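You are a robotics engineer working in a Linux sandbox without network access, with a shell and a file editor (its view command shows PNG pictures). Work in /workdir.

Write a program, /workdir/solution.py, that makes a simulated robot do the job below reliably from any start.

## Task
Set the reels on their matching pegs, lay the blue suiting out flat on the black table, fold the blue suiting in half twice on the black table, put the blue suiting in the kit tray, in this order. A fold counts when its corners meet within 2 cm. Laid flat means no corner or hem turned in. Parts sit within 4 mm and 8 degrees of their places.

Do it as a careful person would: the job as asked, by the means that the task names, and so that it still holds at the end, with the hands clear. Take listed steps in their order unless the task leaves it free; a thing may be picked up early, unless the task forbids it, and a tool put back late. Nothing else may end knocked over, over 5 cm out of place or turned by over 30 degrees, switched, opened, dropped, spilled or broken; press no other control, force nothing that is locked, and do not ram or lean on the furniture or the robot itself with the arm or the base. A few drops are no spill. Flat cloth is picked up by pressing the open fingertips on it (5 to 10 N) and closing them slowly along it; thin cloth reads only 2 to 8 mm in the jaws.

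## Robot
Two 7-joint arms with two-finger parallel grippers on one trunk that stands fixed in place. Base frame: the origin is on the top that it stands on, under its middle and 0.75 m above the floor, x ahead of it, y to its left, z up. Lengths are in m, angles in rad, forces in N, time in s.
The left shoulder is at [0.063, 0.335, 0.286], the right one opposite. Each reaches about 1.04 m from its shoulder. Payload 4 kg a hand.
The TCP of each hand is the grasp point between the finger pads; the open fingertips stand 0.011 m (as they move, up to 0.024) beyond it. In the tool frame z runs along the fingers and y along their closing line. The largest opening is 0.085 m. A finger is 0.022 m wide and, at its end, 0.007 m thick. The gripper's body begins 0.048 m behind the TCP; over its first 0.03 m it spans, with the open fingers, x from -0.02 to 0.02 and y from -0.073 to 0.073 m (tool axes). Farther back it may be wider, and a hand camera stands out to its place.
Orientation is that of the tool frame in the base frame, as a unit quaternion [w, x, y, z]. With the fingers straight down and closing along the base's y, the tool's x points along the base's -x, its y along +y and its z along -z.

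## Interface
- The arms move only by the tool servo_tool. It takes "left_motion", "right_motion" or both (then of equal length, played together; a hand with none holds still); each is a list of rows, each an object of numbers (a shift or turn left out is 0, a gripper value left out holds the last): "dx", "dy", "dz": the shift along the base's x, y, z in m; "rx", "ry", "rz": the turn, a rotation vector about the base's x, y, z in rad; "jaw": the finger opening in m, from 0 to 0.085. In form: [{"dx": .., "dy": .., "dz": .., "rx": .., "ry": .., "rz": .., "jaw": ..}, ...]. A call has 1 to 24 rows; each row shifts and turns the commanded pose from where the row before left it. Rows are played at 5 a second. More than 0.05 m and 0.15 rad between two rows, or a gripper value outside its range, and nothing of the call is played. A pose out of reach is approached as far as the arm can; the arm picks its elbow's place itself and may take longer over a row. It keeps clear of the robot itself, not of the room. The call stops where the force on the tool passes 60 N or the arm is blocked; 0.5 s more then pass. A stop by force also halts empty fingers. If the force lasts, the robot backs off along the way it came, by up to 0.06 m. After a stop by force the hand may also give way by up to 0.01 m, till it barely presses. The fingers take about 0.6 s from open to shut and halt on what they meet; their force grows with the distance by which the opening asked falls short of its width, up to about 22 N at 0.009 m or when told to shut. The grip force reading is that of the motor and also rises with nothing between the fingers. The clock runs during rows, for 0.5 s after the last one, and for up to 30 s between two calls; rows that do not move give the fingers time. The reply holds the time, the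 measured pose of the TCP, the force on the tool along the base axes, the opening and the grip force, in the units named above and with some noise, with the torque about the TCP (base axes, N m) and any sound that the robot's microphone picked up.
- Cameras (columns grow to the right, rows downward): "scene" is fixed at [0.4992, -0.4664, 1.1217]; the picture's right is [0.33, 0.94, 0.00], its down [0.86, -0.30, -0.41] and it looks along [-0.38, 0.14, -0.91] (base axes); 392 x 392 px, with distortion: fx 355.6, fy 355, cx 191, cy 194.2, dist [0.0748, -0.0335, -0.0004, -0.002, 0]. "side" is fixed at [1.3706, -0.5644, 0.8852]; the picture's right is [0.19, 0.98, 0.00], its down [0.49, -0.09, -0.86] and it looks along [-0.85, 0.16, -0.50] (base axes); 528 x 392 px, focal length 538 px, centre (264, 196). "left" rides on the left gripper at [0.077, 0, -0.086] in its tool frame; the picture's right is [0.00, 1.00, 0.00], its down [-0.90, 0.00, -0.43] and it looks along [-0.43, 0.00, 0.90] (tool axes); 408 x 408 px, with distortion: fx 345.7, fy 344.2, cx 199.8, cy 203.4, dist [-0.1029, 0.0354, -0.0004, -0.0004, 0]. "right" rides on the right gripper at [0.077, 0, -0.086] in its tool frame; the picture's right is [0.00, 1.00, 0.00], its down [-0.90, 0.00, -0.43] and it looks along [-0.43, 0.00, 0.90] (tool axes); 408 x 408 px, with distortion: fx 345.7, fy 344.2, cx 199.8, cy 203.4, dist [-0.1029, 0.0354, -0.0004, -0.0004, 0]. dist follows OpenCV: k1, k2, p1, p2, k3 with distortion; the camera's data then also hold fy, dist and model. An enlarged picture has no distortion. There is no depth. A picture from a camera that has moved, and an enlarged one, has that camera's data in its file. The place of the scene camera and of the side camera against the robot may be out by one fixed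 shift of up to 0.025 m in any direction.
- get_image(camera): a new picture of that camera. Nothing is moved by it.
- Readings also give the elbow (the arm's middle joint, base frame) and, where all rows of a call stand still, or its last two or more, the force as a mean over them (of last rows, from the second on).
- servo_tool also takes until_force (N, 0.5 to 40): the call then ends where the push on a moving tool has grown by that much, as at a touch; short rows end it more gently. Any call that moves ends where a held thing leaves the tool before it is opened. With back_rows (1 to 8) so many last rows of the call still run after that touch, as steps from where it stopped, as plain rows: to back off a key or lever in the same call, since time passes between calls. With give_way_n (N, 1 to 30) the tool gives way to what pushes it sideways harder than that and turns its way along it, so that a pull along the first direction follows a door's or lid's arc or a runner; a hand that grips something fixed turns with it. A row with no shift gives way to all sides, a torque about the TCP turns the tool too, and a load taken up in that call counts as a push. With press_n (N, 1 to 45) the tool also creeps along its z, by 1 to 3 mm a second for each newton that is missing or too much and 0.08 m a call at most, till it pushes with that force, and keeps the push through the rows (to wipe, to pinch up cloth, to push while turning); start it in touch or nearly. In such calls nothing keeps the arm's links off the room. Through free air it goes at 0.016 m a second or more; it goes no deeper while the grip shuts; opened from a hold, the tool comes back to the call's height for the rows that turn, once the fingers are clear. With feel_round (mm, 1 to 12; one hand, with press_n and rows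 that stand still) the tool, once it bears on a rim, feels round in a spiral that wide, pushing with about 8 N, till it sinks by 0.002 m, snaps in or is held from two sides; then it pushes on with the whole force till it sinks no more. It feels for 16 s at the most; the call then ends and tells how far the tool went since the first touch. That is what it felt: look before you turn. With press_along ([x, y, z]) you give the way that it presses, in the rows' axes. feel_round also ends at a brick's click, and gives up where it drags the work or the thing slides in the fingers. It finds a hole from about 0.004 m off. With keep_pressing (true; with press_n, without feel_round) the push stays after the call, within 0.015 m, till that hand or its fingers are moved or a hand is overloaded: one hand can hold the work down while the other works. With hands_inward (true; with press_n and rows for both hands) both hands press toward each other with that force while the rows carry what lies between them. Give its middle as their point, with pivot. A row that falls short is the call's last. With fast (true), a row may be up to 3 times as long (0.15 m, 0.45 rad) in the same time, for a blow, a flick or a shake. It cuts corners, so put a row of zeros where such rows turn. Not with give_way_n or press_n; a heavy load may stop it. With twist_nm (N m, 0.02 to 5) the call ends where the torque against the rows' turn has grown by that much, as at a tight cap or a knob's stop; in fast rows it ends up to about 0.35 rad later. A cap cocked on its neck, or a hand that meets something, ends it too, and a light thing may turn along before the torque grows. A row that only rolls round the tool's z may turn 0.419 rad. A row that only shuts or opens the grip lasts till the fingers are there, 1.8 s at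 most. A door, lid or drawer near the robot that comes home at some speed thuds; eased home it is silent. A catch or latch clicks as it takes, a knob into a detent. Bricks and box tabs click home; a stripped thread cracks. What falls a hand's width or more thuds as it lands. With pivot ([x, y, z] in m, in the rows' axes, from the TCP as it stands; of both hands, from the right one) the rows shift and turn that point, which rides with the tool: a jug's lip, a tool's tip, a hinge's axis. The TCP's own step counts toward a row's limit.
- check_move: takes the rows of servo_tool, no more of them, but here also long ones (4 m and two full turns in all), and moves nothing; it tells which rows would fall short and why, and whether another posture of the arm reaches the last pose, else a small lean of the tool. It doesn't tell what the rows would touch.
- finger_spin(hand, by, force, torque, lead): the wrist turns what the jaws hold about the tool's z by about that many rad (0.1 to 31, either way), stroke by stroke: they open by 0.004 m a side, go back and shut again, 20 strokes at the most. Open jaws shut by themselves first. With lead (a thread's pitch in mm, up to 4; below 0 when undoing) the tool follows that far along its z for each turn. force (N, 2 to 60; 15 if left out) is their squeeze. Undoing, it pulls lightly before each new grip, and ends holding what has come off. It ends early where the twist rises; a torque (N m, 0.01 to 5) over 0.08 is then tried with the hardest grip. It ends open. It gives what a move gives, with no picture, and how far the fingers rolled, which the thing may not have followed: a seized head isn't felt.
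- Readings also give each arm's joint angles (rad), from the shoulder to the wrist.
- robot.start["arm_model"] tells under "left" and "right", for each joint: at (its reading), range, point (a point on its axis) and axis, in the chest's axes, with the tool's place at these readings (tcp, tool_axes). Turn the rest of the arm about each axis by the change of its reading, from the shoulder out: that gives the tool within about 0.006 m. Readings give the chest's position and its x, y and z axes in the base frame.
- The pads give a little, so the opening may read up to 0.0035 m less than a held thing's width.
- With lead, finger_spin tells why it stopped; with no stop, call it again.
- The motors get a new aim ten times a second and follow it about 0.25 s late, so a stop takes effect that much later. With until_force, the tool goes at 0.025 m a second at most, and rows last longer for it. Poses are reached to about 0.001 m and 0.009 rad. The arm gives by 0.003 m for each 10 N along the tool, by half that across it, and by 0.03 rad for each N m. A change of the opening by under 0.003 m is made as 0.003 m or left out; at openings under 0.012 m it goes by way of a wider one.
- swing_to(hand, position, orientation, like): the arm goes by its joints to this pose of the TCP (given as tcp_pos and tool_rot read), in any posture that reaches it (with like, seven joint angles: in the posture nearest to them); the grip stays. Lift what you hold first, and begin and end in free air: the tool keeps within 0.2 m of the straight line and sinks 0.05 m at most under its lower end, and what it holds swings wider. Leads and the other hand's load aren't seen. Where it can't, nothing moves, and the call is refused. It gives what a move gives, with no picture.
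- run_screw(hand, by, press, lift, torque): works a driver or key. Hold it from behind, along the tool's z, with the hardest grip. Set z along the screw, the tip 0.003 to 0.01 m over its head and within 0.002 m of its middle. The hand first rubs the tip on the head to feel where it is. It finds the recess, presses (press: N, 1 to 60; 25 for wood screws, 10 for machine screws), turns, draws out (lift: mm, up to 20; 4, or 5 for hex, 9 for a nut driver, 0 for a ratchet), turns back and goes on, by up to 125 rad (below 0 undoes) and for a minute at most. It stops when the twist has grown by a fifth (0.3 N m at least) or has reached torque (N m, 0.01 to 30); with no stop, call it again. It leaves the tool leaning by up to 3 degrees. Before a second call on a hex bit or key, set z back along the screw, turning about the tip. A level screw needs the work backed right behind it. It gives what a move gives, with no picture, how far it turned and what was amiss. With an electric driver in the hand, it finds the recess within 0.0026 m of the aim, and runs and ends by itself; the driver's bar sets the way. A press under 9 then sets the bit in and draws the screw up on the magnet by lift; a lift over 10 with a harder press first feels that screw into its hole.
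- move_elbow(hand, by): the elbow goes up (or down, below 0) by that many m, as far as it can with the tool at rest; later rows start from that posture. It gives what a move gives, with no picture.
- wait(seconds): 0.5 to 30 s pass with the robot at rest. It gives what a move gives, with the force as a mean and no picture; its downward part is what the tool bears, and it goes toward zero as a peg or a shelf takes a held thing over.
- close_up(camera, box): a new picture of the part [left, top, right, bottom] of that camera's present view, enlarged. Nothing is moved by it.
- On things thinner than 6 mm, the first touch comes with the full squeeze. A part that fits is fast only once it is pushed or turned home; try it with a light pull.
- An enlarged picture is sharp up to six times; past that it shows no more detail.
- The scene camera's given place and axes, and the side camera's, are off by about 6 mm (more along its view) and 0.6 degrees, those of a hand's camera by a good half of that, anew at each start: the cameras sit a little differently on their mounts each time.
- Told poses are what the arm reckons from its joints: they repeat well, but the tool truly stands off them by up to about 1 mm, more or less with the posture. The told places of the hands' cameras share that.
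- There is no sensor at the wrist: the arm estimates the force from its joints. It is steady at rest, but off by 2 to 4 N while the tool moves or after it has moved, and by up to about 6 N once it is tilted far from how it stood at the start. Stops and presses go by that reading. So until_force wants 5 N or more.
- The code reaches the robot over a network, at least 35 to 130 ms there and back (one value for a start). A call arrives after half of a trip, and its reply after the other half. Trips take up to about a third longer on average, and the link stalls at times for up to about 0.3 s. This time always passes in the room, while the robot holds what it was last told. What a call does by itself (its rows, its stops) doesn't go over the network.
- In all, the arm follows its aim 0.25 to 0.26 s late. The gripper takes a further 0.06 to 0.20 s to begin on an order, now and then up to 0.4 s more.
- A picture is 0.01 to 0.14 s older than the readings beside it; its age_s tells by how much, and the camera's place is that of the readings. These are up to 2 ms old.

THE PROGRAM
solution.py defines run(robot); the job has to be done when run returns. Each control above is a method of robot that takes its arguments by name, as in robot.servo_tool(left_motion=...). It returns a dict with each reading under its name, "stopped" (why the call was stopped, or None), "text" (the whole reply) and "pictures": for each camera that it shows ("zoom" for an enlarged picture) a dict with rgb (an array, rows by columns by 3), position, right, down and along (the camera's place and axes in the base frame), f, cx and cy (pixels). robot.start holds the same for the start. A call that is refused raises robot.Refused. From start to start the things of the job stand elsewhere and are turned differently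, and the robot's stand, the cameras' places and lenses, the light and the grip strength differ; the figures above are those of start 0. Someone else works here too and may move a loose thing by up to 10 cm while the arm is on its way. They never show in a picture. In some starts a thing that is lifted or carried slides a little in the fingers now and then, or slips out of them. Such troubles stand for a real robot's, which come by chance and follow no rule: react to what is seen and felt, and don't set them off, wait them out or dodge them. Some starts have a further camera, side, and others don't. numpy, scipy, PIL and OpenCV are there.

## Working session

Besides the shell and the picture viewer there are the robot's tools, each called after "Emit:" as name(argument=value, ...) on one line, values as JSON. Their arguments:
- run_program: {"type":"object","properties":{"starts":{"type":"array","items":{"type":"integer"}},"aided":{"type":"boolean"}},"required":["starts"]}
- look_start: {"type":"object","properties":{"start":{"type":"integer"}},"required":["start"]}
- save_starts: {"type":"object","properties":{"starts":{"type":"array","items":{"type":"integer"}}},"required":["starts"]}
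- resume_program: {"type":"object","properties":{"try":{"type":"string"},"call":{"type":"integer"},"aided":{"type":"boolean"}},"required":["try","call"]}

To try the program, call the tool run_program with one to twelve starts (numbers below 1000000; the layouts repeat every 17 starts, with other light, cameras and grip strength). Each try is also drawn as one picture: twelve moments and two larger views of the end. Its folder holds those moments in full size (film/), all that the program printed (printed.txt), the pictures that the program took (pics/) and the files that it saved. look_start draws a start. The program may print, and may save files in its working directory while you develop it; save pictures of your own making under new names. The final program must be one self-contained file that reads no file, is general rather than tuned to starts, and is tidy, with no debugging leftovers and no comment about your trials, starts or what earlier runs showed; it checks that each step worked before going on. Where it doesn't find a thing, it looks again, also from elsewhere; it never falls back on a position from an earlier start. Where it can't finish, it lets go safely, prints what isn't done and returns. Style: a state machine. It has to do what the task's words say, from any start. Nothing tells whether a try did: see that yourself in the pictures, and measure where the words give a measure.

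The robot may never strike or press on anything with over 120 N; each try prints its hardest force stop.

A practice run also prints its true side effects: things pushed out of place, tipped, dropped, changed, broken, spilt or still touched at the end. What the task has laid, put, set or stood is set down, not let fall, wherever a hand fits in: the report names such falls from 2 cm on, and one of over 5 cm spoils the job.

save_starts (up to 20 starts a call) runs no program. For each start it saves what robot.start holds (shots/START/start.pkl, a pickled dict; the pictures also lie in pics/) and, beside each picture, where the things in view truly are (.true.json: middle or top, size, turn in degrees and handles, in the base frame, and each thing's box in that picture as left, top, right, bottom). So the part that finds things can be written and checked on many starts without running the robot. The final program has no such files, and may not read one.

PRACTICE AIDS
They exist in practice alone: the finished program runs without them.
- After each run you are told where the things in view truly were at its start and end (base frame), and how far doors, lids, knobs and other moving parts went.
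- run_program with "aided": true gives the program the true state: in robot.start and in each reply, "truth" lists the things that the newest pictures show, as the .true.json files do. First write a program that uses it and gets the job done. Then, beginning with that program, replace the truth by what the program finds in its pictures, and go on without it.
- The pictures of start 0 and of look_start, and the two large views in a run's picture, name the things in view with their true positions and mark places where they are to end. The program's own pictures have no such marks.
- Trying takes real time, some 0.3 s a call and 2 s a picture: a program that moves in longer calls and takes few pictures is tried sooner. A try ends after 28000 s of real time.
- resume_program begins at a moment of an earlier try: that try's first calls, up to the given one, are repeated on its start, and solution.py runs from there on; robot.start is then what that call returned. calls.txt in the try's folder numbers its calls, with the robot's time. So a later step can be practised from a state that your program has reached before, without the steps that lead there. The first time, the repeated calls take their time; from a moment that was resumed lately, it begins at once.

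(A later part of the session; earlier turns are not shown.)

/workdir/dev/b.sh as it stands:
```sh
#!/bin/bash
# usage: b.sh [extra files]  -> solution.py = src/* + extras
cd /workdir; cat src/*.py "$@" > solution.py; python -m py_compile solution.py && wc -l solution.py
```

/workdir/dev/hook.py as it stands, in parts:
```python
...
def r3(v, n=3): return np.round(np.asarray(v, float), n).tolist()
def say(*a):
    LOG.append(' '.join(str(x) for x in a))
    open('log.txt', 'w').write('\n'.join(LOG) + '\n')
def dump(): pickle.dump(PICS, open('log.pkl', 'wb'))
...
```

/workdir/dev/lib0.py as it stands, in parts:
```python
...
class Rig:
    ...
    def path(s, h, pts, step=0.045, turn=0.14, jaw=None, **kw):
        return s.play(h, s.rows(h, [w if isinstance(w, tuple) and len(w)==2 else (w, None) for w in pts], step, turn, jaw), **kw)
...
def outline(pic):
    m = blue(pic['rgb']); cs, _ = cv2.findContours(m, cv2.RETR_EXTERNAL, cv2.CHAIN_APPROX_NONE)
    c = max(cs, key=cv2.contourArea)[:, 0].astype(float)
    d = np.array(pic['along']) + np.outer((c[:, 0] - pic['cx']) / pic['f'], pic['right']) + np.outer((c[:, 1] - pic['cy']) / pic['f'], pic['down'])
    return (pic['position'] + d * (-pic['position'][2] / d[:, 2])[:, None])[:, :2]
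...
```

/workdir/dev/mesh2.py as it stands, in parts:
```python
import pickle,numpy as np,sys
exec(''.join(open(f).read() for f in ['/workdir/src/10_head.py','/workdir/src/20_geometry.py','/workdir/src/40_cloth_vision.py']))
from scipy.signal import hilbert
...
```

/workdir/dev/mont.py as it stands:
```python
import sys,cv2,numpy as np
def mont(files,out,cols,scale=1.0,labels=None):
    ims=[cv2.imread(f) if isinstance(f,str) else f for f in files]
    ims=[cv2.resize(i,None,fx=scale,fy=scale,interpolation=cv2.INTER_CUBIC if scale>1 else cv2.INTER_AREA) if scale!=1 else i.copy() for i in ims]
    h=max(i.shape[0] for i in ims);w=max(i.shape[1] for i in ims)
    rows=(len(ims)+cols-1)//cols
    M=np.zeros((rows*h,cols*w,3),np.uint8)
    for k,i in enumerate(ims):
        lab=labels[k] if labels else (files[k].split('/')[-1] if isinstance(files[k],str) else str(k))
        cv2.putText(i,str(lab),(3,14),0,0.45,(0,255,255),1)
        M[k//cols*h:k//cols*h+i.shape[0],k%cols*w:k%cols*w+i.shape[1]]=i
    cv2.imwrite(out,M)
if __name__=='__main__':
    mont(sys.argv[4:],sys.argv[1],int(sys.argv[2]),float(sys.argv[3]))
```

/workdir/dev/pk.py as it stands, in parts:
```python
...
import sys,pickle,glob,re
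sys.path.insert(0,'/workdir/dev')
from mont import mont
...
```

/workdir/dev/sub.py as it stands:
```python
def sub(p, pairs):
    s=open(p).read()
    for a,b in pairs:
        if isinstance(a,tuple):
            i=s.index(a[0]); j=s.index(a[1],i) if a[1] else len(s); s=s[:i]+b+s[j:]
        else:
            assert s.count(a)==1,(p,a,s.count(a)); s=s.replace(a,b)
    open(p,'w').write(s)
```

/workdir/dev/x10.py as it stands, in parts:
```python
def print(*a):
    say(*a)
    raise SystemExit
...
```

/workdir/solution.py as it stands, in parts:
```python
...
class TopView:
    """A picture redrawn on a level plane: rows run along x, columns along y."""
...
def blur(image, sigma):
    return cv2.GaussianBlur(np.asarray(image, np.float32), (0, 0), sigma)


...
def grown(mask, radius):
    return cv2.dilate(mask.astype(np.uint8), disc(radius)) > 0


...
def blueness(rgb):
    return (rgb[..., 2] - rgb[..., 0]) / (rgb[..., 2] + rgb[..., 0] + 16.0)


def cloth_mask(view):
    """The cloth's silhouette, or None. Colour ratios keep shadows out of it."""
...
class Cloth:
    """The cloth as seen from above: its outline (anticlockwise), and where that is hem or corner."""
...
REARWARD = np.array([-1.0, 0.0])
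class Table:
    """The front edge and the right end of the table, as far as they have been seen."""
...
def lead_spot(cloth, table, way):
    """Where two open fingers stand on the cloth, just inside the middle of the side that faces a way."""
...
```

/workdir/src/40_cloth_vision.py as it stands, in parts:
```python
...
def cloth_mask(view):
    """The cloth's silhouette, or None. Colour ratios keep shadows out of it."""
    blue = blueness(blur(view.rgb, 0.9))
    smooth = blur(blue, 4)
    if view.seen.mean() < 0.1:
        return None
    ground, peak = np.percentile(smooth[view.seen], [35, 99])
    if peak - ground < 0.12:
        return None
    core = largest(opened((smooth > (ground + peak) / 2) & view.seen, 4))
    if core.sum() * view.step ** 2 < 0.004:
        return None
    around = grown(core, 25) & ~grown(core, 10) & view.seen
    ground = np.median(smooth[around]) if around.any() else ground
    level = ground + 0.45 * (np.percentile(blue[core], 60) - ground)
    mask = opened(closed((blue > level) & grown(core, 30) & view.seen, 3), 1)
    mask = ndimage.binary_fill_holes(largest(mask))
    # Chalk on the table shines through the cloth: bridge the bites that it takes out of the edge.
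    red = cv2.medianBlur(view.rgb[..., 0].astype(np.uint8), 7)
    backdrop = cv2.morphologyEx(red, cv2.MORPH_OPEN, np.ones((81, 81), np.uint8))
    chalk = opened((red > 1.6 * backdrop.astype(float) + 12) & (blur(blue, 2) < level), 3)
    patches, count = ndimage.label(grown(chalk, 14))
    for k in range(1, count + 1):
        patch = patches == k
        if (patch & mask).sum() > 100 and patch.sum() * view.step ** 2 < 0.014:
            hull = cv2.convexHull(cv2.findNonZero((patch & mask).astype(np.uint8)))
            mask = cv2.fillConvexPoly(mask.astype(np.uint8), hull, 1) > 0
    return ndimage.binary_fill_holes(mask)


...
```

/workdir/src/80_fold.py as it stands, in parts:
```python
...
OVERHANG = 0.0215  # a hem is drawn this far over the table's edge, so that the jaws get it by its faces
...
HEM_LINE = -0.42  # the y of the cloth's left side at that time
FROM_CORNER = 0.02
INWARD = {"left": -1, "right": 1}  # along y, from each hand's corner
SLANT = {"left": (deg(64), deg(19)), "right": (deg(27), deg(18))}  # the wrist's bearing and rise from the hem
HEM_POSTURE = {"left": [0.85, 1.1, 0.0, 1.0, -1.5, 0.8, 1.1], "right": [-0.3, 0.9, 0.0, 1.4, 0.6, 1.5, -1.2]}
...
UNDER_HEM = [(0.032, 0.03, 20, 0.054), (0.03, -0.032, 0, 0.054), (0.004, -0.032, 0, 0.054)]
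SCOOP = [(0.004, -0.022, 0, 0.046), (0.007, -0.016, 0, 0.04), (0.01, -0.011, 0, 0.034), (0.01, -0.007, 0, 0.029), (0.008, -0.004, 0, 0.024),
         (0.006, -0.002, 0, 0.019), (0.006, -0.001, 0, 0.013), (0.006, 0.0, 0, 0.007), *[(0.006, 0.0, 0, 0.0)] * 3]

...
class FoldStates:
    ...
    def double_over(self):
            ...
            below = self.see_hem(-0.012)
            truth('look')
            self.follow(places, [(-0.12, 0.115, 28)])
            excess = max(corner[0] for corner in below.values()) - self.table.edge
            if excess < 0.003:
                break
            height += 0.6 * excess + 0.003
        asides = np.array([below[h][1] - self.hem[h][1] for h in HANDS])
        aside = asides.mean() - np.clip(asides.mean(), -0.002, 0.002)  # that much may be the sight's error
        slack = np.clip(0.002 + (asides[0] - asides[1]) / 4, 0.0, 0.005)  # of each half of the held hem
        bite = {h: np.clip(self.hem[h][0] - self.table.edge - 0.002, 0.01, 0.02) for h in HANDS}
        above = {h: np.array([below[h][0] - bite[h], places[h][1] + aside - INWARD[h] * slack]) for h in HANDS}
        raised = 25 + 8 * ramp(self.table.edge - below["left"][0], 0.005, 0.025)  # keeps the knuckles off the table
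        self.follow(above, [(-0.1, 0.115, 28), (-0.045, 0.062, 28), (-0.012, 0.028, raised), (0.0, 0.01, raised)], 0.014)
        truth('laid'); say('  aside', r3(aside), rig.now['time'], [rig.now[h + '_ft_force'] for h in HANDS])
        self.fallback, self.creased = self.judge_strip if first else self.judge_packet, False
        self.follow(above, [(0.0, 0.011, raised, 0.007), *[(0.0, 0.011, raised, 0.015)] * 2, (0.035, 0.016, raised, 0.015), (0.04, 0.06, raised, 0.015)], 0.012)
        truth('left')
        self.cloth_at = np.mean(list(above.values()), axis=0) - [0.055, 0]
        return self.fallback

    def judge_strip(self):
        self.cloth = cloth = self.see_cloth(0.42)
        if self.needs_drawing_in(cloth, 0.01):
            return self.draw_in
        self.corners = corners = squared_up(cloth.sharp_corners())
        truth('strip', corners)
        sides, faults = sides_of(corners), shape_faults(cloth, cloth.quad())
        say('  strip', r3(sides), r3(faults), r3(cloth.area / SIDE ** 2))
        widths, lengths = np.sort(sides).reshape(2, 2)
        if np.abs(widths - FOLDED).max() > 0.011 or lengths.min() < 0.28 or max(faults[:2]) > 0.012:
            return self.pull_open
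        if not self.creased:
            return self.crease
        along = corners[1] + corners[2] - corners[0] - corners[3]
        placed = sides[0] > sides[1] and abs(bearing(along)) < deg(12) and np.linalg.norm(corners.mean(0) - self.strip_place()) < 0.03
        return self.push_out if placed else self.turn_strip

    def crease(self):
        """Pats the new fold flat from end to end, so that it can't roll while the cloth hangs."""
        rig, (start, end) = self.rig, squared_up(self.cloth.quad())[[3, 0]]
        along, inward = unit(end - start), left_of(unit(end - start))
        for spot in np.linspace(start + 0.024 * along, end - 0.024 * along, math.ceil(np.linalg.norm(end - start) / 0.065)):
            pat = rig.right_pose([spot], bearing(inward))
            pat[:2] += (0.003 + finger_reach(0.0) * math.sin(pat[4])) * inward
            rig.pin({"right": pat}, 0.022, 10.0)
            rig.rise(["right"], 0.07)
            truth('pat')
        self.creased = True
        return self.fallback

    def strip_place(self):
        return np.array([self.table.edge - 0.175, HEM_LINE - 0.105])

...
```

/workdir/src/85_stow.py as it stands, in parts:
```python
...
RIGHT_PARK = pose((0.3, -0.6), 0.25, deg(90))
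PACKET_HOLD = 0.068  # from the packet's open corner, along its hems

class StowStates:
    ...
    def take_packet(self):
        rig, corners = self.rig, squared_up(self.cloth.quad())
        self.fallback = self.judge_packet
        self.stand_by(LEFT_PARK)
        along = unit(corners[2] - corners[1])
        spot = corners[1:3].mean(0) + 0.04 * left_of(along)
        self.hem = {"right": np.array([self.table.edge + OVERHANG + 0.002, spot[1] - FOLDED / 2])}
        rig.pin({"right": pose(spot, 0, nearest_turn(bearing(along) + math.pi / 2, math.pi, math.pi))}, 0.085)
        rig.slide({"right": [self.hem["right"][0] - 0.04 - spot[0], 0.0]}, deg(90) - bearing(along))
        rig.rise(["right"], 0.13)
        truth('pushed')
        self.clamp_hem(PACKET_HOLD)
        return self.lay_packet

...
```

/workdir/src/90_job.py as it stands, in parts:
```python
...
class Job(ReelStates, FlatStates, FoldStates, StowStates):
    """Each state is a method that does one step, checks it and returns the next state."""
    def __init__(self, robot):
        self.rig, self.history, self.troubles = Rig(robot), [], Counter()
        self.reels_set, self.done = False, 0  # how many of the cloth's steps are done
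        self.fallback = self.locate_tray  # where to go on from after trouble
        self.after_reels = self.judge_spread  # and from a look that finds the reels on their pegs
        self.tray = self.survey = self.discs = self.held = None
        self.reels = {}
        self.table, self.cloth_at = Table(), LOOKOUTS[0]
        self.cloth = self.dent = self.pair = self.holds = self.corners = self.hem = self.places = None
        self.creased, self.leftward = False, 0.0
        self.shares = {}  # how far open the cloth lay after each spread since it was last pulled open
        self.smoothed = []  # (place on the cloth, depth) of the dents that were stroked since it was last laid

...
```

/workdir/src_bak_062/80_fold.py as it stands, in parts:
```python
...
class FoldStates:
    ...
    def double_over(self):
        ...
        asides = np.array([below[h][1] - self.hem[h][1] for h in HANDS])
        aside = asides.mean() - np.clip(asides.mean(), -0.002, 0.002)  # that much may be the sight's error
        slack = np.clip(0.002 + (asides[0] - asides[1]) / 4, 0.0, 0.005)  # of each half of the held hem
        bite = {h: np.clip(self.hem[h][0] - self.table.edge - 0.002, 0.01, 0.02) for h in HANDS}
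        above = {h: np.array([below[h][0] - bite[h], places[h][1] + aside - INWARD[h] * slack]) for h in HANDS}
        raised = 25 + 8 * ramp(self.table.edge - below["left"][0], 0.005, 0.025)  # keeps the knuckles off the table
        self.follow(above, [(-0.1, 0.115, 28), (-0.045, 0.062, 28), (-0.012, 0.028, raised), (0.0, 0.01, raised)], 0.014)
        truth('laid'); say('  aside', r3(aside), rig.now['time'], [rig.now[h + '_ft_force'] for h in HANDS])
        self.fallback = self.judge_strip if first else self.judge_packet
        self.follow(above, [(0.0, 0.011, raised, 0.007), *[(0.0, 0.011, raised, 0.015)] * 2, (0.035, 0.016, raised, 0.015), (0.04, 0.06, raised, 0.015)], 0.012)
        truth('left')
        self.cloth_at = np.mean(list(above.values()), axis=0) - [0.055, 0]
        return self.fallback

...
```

View /workdir/view/a.png

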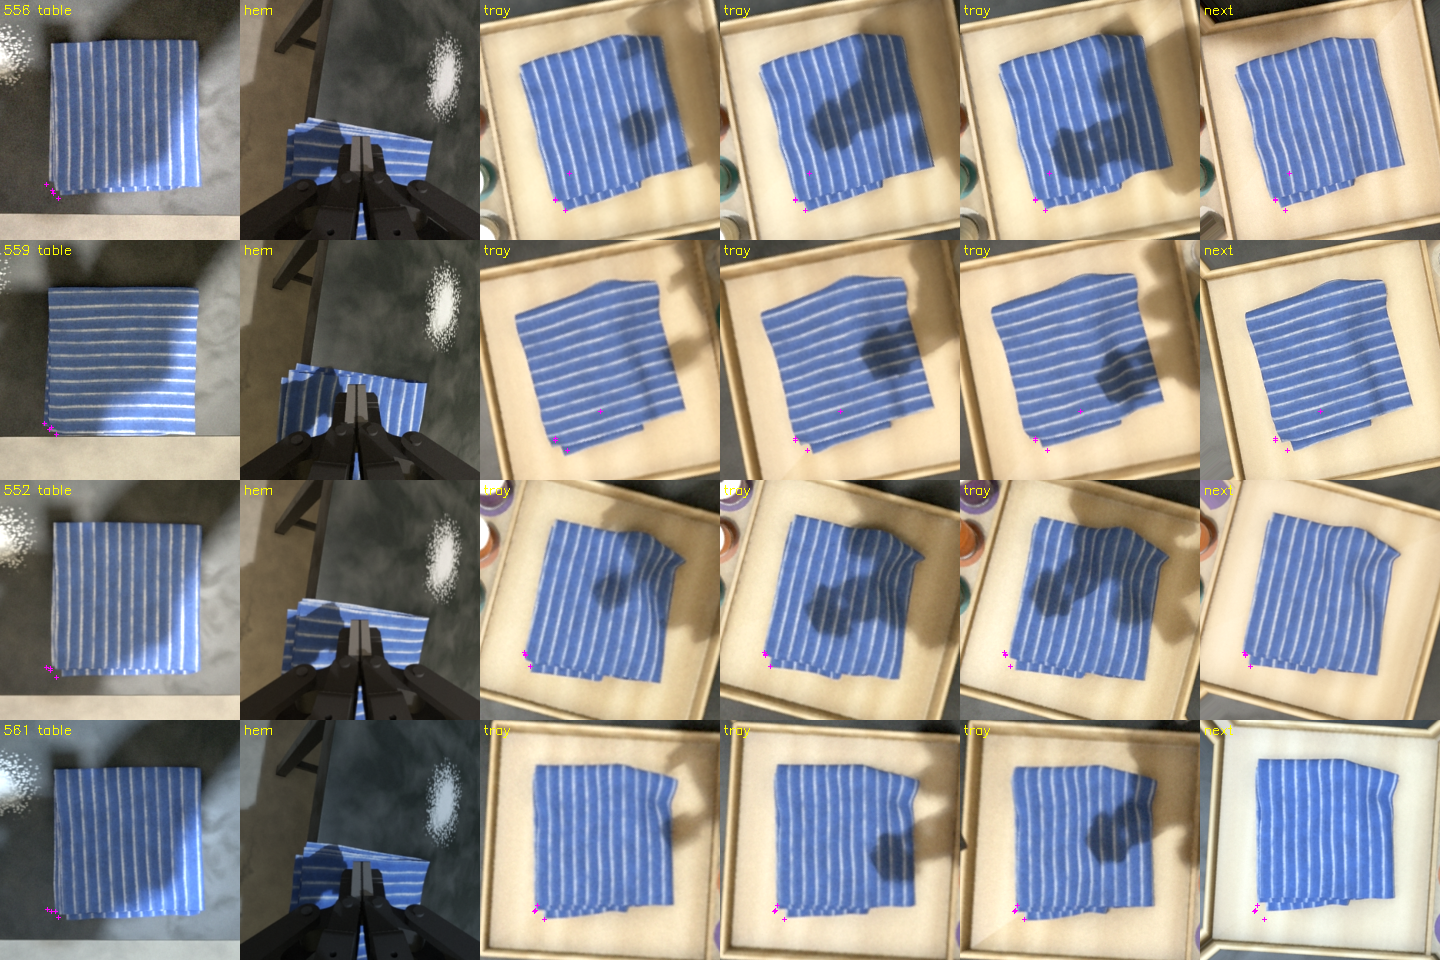

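```bash
cd /workdir
cat > /tmp/ed.py <<'E'
import sys; sys.path.insert(0,'/workdir/dev')
from sub import sub
sub('src/80_fold.py',[
(('    def crease(self):','    def strip_place('),''),
('''        if not self.creased:
            return self.crease
        along =''','''        along ='''),
('''        if not self.creased:
            return self.crease
''',''),
('self.fallback, self.creased = self.judge_strip if first else self.judge_packet, False','self.fallback = self.judge_strip if first else self.judge_packet'),
('''        aside = asides.mean() - np.clip(asides.mean(), -0.002, 0.002)  # that much may be the sight's error
''','''        aside = asides.mean() - np.clip(asides.mean(), -0.002, 0.002) - LEAD * first  # that much may be the sight's error
'''),
('''FROM_CORNER = 0.02
''','''FROM_CORNER = 0.02
LEAD = 0.004  # the first fold's upper layer is laid this far to the right, as it needs more length round the second fold
'''),
('''(0.008, -0.004, 0, 0.024),
         (0.006, -0.002, 0, 0.019), (0.006, -0.001, 0, 0.013), (0.006, 0.0, 0, 0.007), *[(0.006, 0.0, 0, 0.0)] * 3]''','''(0.008, -0.004, 0, 0.024),
         (0.006, -0.002, 0, 0.019), (0.005, -0.001, 0, 0.013), (0.005, 0.0, 0, 0.007), *[(0.005, 0.0, 0, 0.0)] * 3]'''),
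('self.hem[h][0] - self.table.edge - 0.002, 0.01, 0.02)','self.hem[h][0] - self.table.edge - 0.002, 0.01, 0.02)'),
])
sub('src/85_stow.py',[
('self.table.edge + OVERHANG + 0.002,','self.table.edge + PACKET_OVERHANG,'),
('''PACKET_HOLD = 0.068 ''','''PACKET_OVERHANG = 0.026  # more than for one layer, so that the jaws also get the shortest of the four
PACKET_HOLD = 0.068 '''),
])
sub('src/90_job.py',[('self.creased, self.leftward = False, 0.0','self.leftward = 0.0')])
E
python3 /tmp/ed.py
cat > dev/x3.py <<'E'
def run(robot):
    global TIME_LIMIT, PACKET_HOLD
    TIME_LIMIT = 700
    PACKET_HOLD = 0.05 if int(np.asarray(robot.start['pictures']['scene']['rgb']).sum()) % 2 else 0.062
    say('hold', PACKET_HOLD)
    job = Job(robot)
    try: job.run()
    finally:
        say(dict(Counter(job.history)), job.rig.now['time'])
        dump()
E
bash dev/b.sh dev/hook.py dev/x3.py; python3 -m pyflakes solution.py 2>/dev/null | head
cat > /tmp/t.py <<'E'
import sys,pickle; sys.path.insert(0,'/workdir')
from solution import *
import time
T=Table(); T.fronts=[0.38]
for s,ks in ((561,(54,57,20)),(557,(19,20,22,27)),(556,(26,32))):
    L=pickle.load(open('/workdir/runs/062_start%d/log.pkl'%s,'rb'))
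    for k in ks:
        e=L[k]
        if 'cloth' not in e: continue
        v=TopView(e['pic'],e['cloth']['centre'],0.56); c=Cloth(v,cloth_mask(v)); t=time.time()
        out=[]
        for w in (REARWARD,np.array([0,1.]),np.array([0,-1.])):
            try: out.append(r3(lead_spot(c,T,w)))
            except Trouble as x: out.append(str(x))
        print(s,k,r3(c.outline.min(0)),r3(c.outline.max(0)),out,round(time.time()-t,2))
E
python3 /tmp/t.py
```

```text
1730 solution.py
561 54 [0.248, -0.618] [0.413, -0.422] [[0.274, -0.519], [0.312, -0.463], [0.312, -0.565]] 0.02Traceback (most recent call last):
  File "/tmp/t.py", line 10, in <module>
    v=TopView(e['pic'],e['cloth']['centre'],0.56); c=Cloth(v,cloth_mask(v)); t=time.time()
                                                     ~~~~~^^^^^^^^^^^^^^^^^
  File "/workdir/solution.py", line 408, in __init__
    self.area = mask.sum() * view.step ** 2
                ^^^^^^^^
AttributeError: 'NoneType' object has no attribute 'sum'
```

```bash
cd /workdir; cat > /tmp/t.py <<'E'
import sys,pickle; sys.path.insert(0,'/workdir'); sys.path.insert(0,'/workdir/dev')
from solution import *
from mont import mont
import time
T=Table(); T.fronts=[0.38]; ims=[]
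for s,ks in ((561,(54,57,20)),(557,(19,20,22,27)),(556,(26,32))):
    L=pickle.load(open('/workdir/runs/062_start%d/log.pkl'%s,'rb'))
    for k in ks:
        e=L[k]
        if 'cloth' not in e: continue
        v=TopView(e['pic'],[0.24,-0.61],0.58); m=cloth_mask(v)
        if k==57: ims=[np.ascontiguousarray(e['pic']['rgb'][...,::-1]),(m*255).astype(np.uint8)[...,None].repeat(3,2)]
        c=Cloth(v,m); t=time.time()
        out=[]
        for w in (REARWARD,np.array([0,1.]),np.array([0,-1.])):
            try: out.append(r3(lead_spot(c,T,w)))
            except Trouble as x: out.append(str(x))
        print(s,k,r3(c.outline.min(0)),r3(c.outline.max(0)),out,round(time.time()-t,2))
mont(ims,'/workdir/view/a.png',2,0.8,['',''])
E
python3 /tmp/t.py
```

```text
561 54 [0.248, -0.618] [0.413, -0.422] [[0.274, -0.519], [0.312, -0.463], [0.312, -0.565]] 0.01
561 57 [0.014, -0.844] [0.227, -0.362] [[0.036, -0.611], [0.112, -0.451], [0.112, -0.787]] 0.01
561 20 [0.024, -0.77] [0.358, -0.436] [[0.097, -0.601], [0.199, -0.487], [0.199, -0.715]] 0.01
557 19 [0.067, -0.681] [0.374, -0.438] [[0.096, -0.559], [0.222, -0.469], [0.222, -0.645]] 0.01
557 20 [0.085, -0.784] [0.33, -0.483] [[0.111, -0.633], [0.201, -0.507], [0.201, -0.751]] 0.01
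557 22 [0.066, -0.753] [0.371, -0.45] [[0.091, -0.601], [0.221, -0.483], [0.221, -0.723]] 0.02
557 27 [0.009, -0.709] [0.317, -0.396] [[0.037, -0.554], [0.163, -0.43], [0.163, -0.676]] 0.01
556 26 [0.225, -0.717] [0.378, -0.415] [[0.257, -0.565], [0.303, -0.441], [0.303, -0.691]] 0.02
556 32 [0.231, -0.573] [0.385, -0.422] [[0.257, -0.497], [0.307, -0.447], [0.307, -0.545]] 0.02
```

View /workdir/view/a.png

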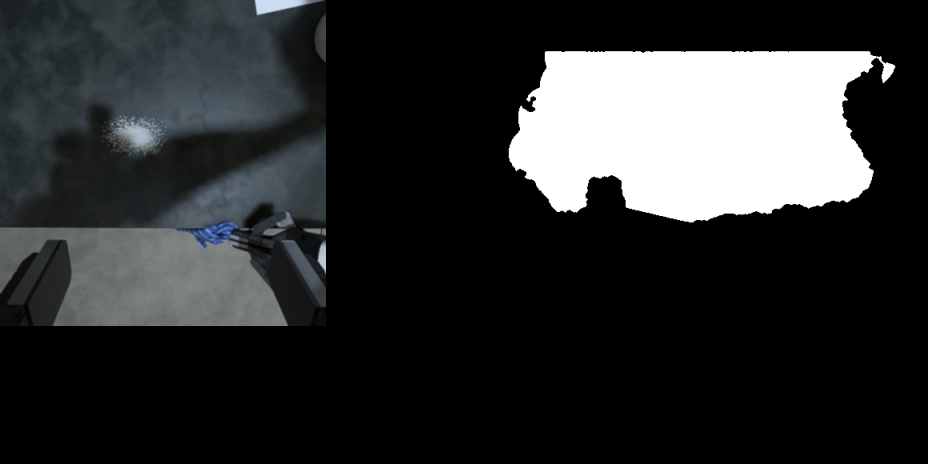

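```bash
cd /workdir; cat > dev/ms.py <<'E'
import sys,pickle,glob; sys.path.insert(0,'/workdir')
from solution import *
from multiprocessing import Pool
def stats(v,m):
    blue=blueness(blur(v.rgb,0.9)); inner=ndimage.binary_erosion(m,iterations=4)
    around=grown(m,25)&~grown(m,10)&v.seen
    red=np.log(blur(v.rgb[...,0],0.8)+8); tex=np.abs(red-blur(red,4))
    return np.median(blue[inner]), np.percentile(blue[inner],60)-np.median(blue[around]), np.percentile(blue[inner],60)-np.percentile(blue[around],85), np.median(tex[inner])
def one(r):
    L=pickle.load(open(r+'/log.pkl','rb')); S=[];F=[]
    for k,e in enumerate(L):
        if 'cloth' not in e: continue
        v=TopView(e['pic'],e['cloth']['centre'],0.5); m=cloth_mask(v)
        if m is None: print(r,k,'none'); continue
        S.append(stats(v,m))
        # hide the cloth: is anything else taken for it?
        v=TopView(e['pic'],[0.24,-0.61],0.58); m=cloth_mask(v)
        if m is None: continue
        v.seen=v.seen&~grown(m,14); m=cloth_mask(v)
        if m is not None: F.append(stats(v,m))
    return r[-3:],r3(np.min(S,0),2) if S else None,len(F),r3(np.max(F,0),2) if F else None
with Pool(8) as p:
    for o in p.map(one,sorted(glob.glob('/workdir/runs/0[56][259]_start5*'))): print(*o)
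E
nproc; time python3 dev/ms.py
```

```text
2
/workdir/runs/062_start561 57 none
510 [0.26, 0.29, 0.28, 0.17] 0 None
511 [0.25, 0.29, 0.28, 0.16] 0 None
512 [0.26, 0.3, 0.29, 0.17] 0 None
513 [0.18, 0.3, 0.29, 0.15] 0 None
514 [0.28, 0.3, 0.27, 0.16] 0 None
515 [0.26, 0.31, 0.28, 0.16] 0 None
516 [0.24, 0.3, 0.27, 0.16] 0 None
517 [0.24, 0.3, 0.27, 0.15] 0 None
518 [0.22, 0.3, 0.28, 0.15] 0 None
519 [0.23, 0.31, 0.3, 0.15] 0 None
520 [0.22, 0.31, 0.3, 0.16] 0 None
521 [0.27, 0.29, 0.27, 0.15] 0 None
539 [0.25, 0.29, 0.28, 0.16] 0 None
540 [0.27, 0.32, 0.3, 0.17] 0 None
541 [0.3, 0.29, 0.28, 0.16] 0 None
542 [0.25, 0.31, 0.3, 0.16] 0 None
543 [0.28, 0.3, 0.28, 0.16] 0 None
544 [0.2, 0.3, 0.28, 0.17] 2 [-0.07, 0.07, 0.04, 0.02]
545 [0.23, 0.32, 0.28, 0.17] 0 None
546 [0.23, 0.29, 0.28, 0.15] 0 None
547 [0.24, 0.32, 0.3, 0.15] 0 None
548 [0.23, 0.33, 0.3, 0.17] 0 None
549 [0.25, 0.3, 0.28, 0.16] 0 None
550 [0.24, 0.3, 0.26, 0.16] 0 None
551 [0.26, 0.29, 0.27, 0.16] 0 None
552 [0.22, 0.28, 0.27, 0.15] 0 None
553 [0.25, 0.31, 0.29, 0.17] 0 None
554 [0.31, 0.31, 0.29, 0.17] 0 None
555 [0.32, 0.32, 0.3, 0.16] 0 None
556 [0.24, 0.31, 0.29, 0.16] 0 None
557 [0.24, 0.27, 0.25, 0.14] 0 None
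558 [0.24, 0.32, 0.3, 0.16] 1 [-0.05, 0.07, 0.03, 0.02]
559 [0.24, 0.31, 0.3, 0.17] 0 None
560 [0.25, 0.29, 0.26, 0.16] 0 None
561 [0.34, 0.27, 0.26, 0.17] 0 None
562 [0.29, 0.31, 0.3, 0.17] 0 None
real	1m6.885s
user	1m59.875s
sys	0m10.518s
```

```bash
cd /workdir; cat > /tmp/ed.py <<'E'
import sys; sys.path.insert(0,'/workdir/dev')
from sub import sub
sub('src/40_cloth_vision.py',[
('''    level = ground + 0.45 * (np.percentile(blue[core], 60) - ground)
''','''    contrast = np.percentile(blue[core], 60) - ground
    if contrast < 0.17:
        return None
    level = ground + 0.45 * contrast
'''),
])
E
python3 /tmp/ed.py; bash dev/b.sh dev/hook.py dev/x3.py
```

```text
1733 solution.py
```

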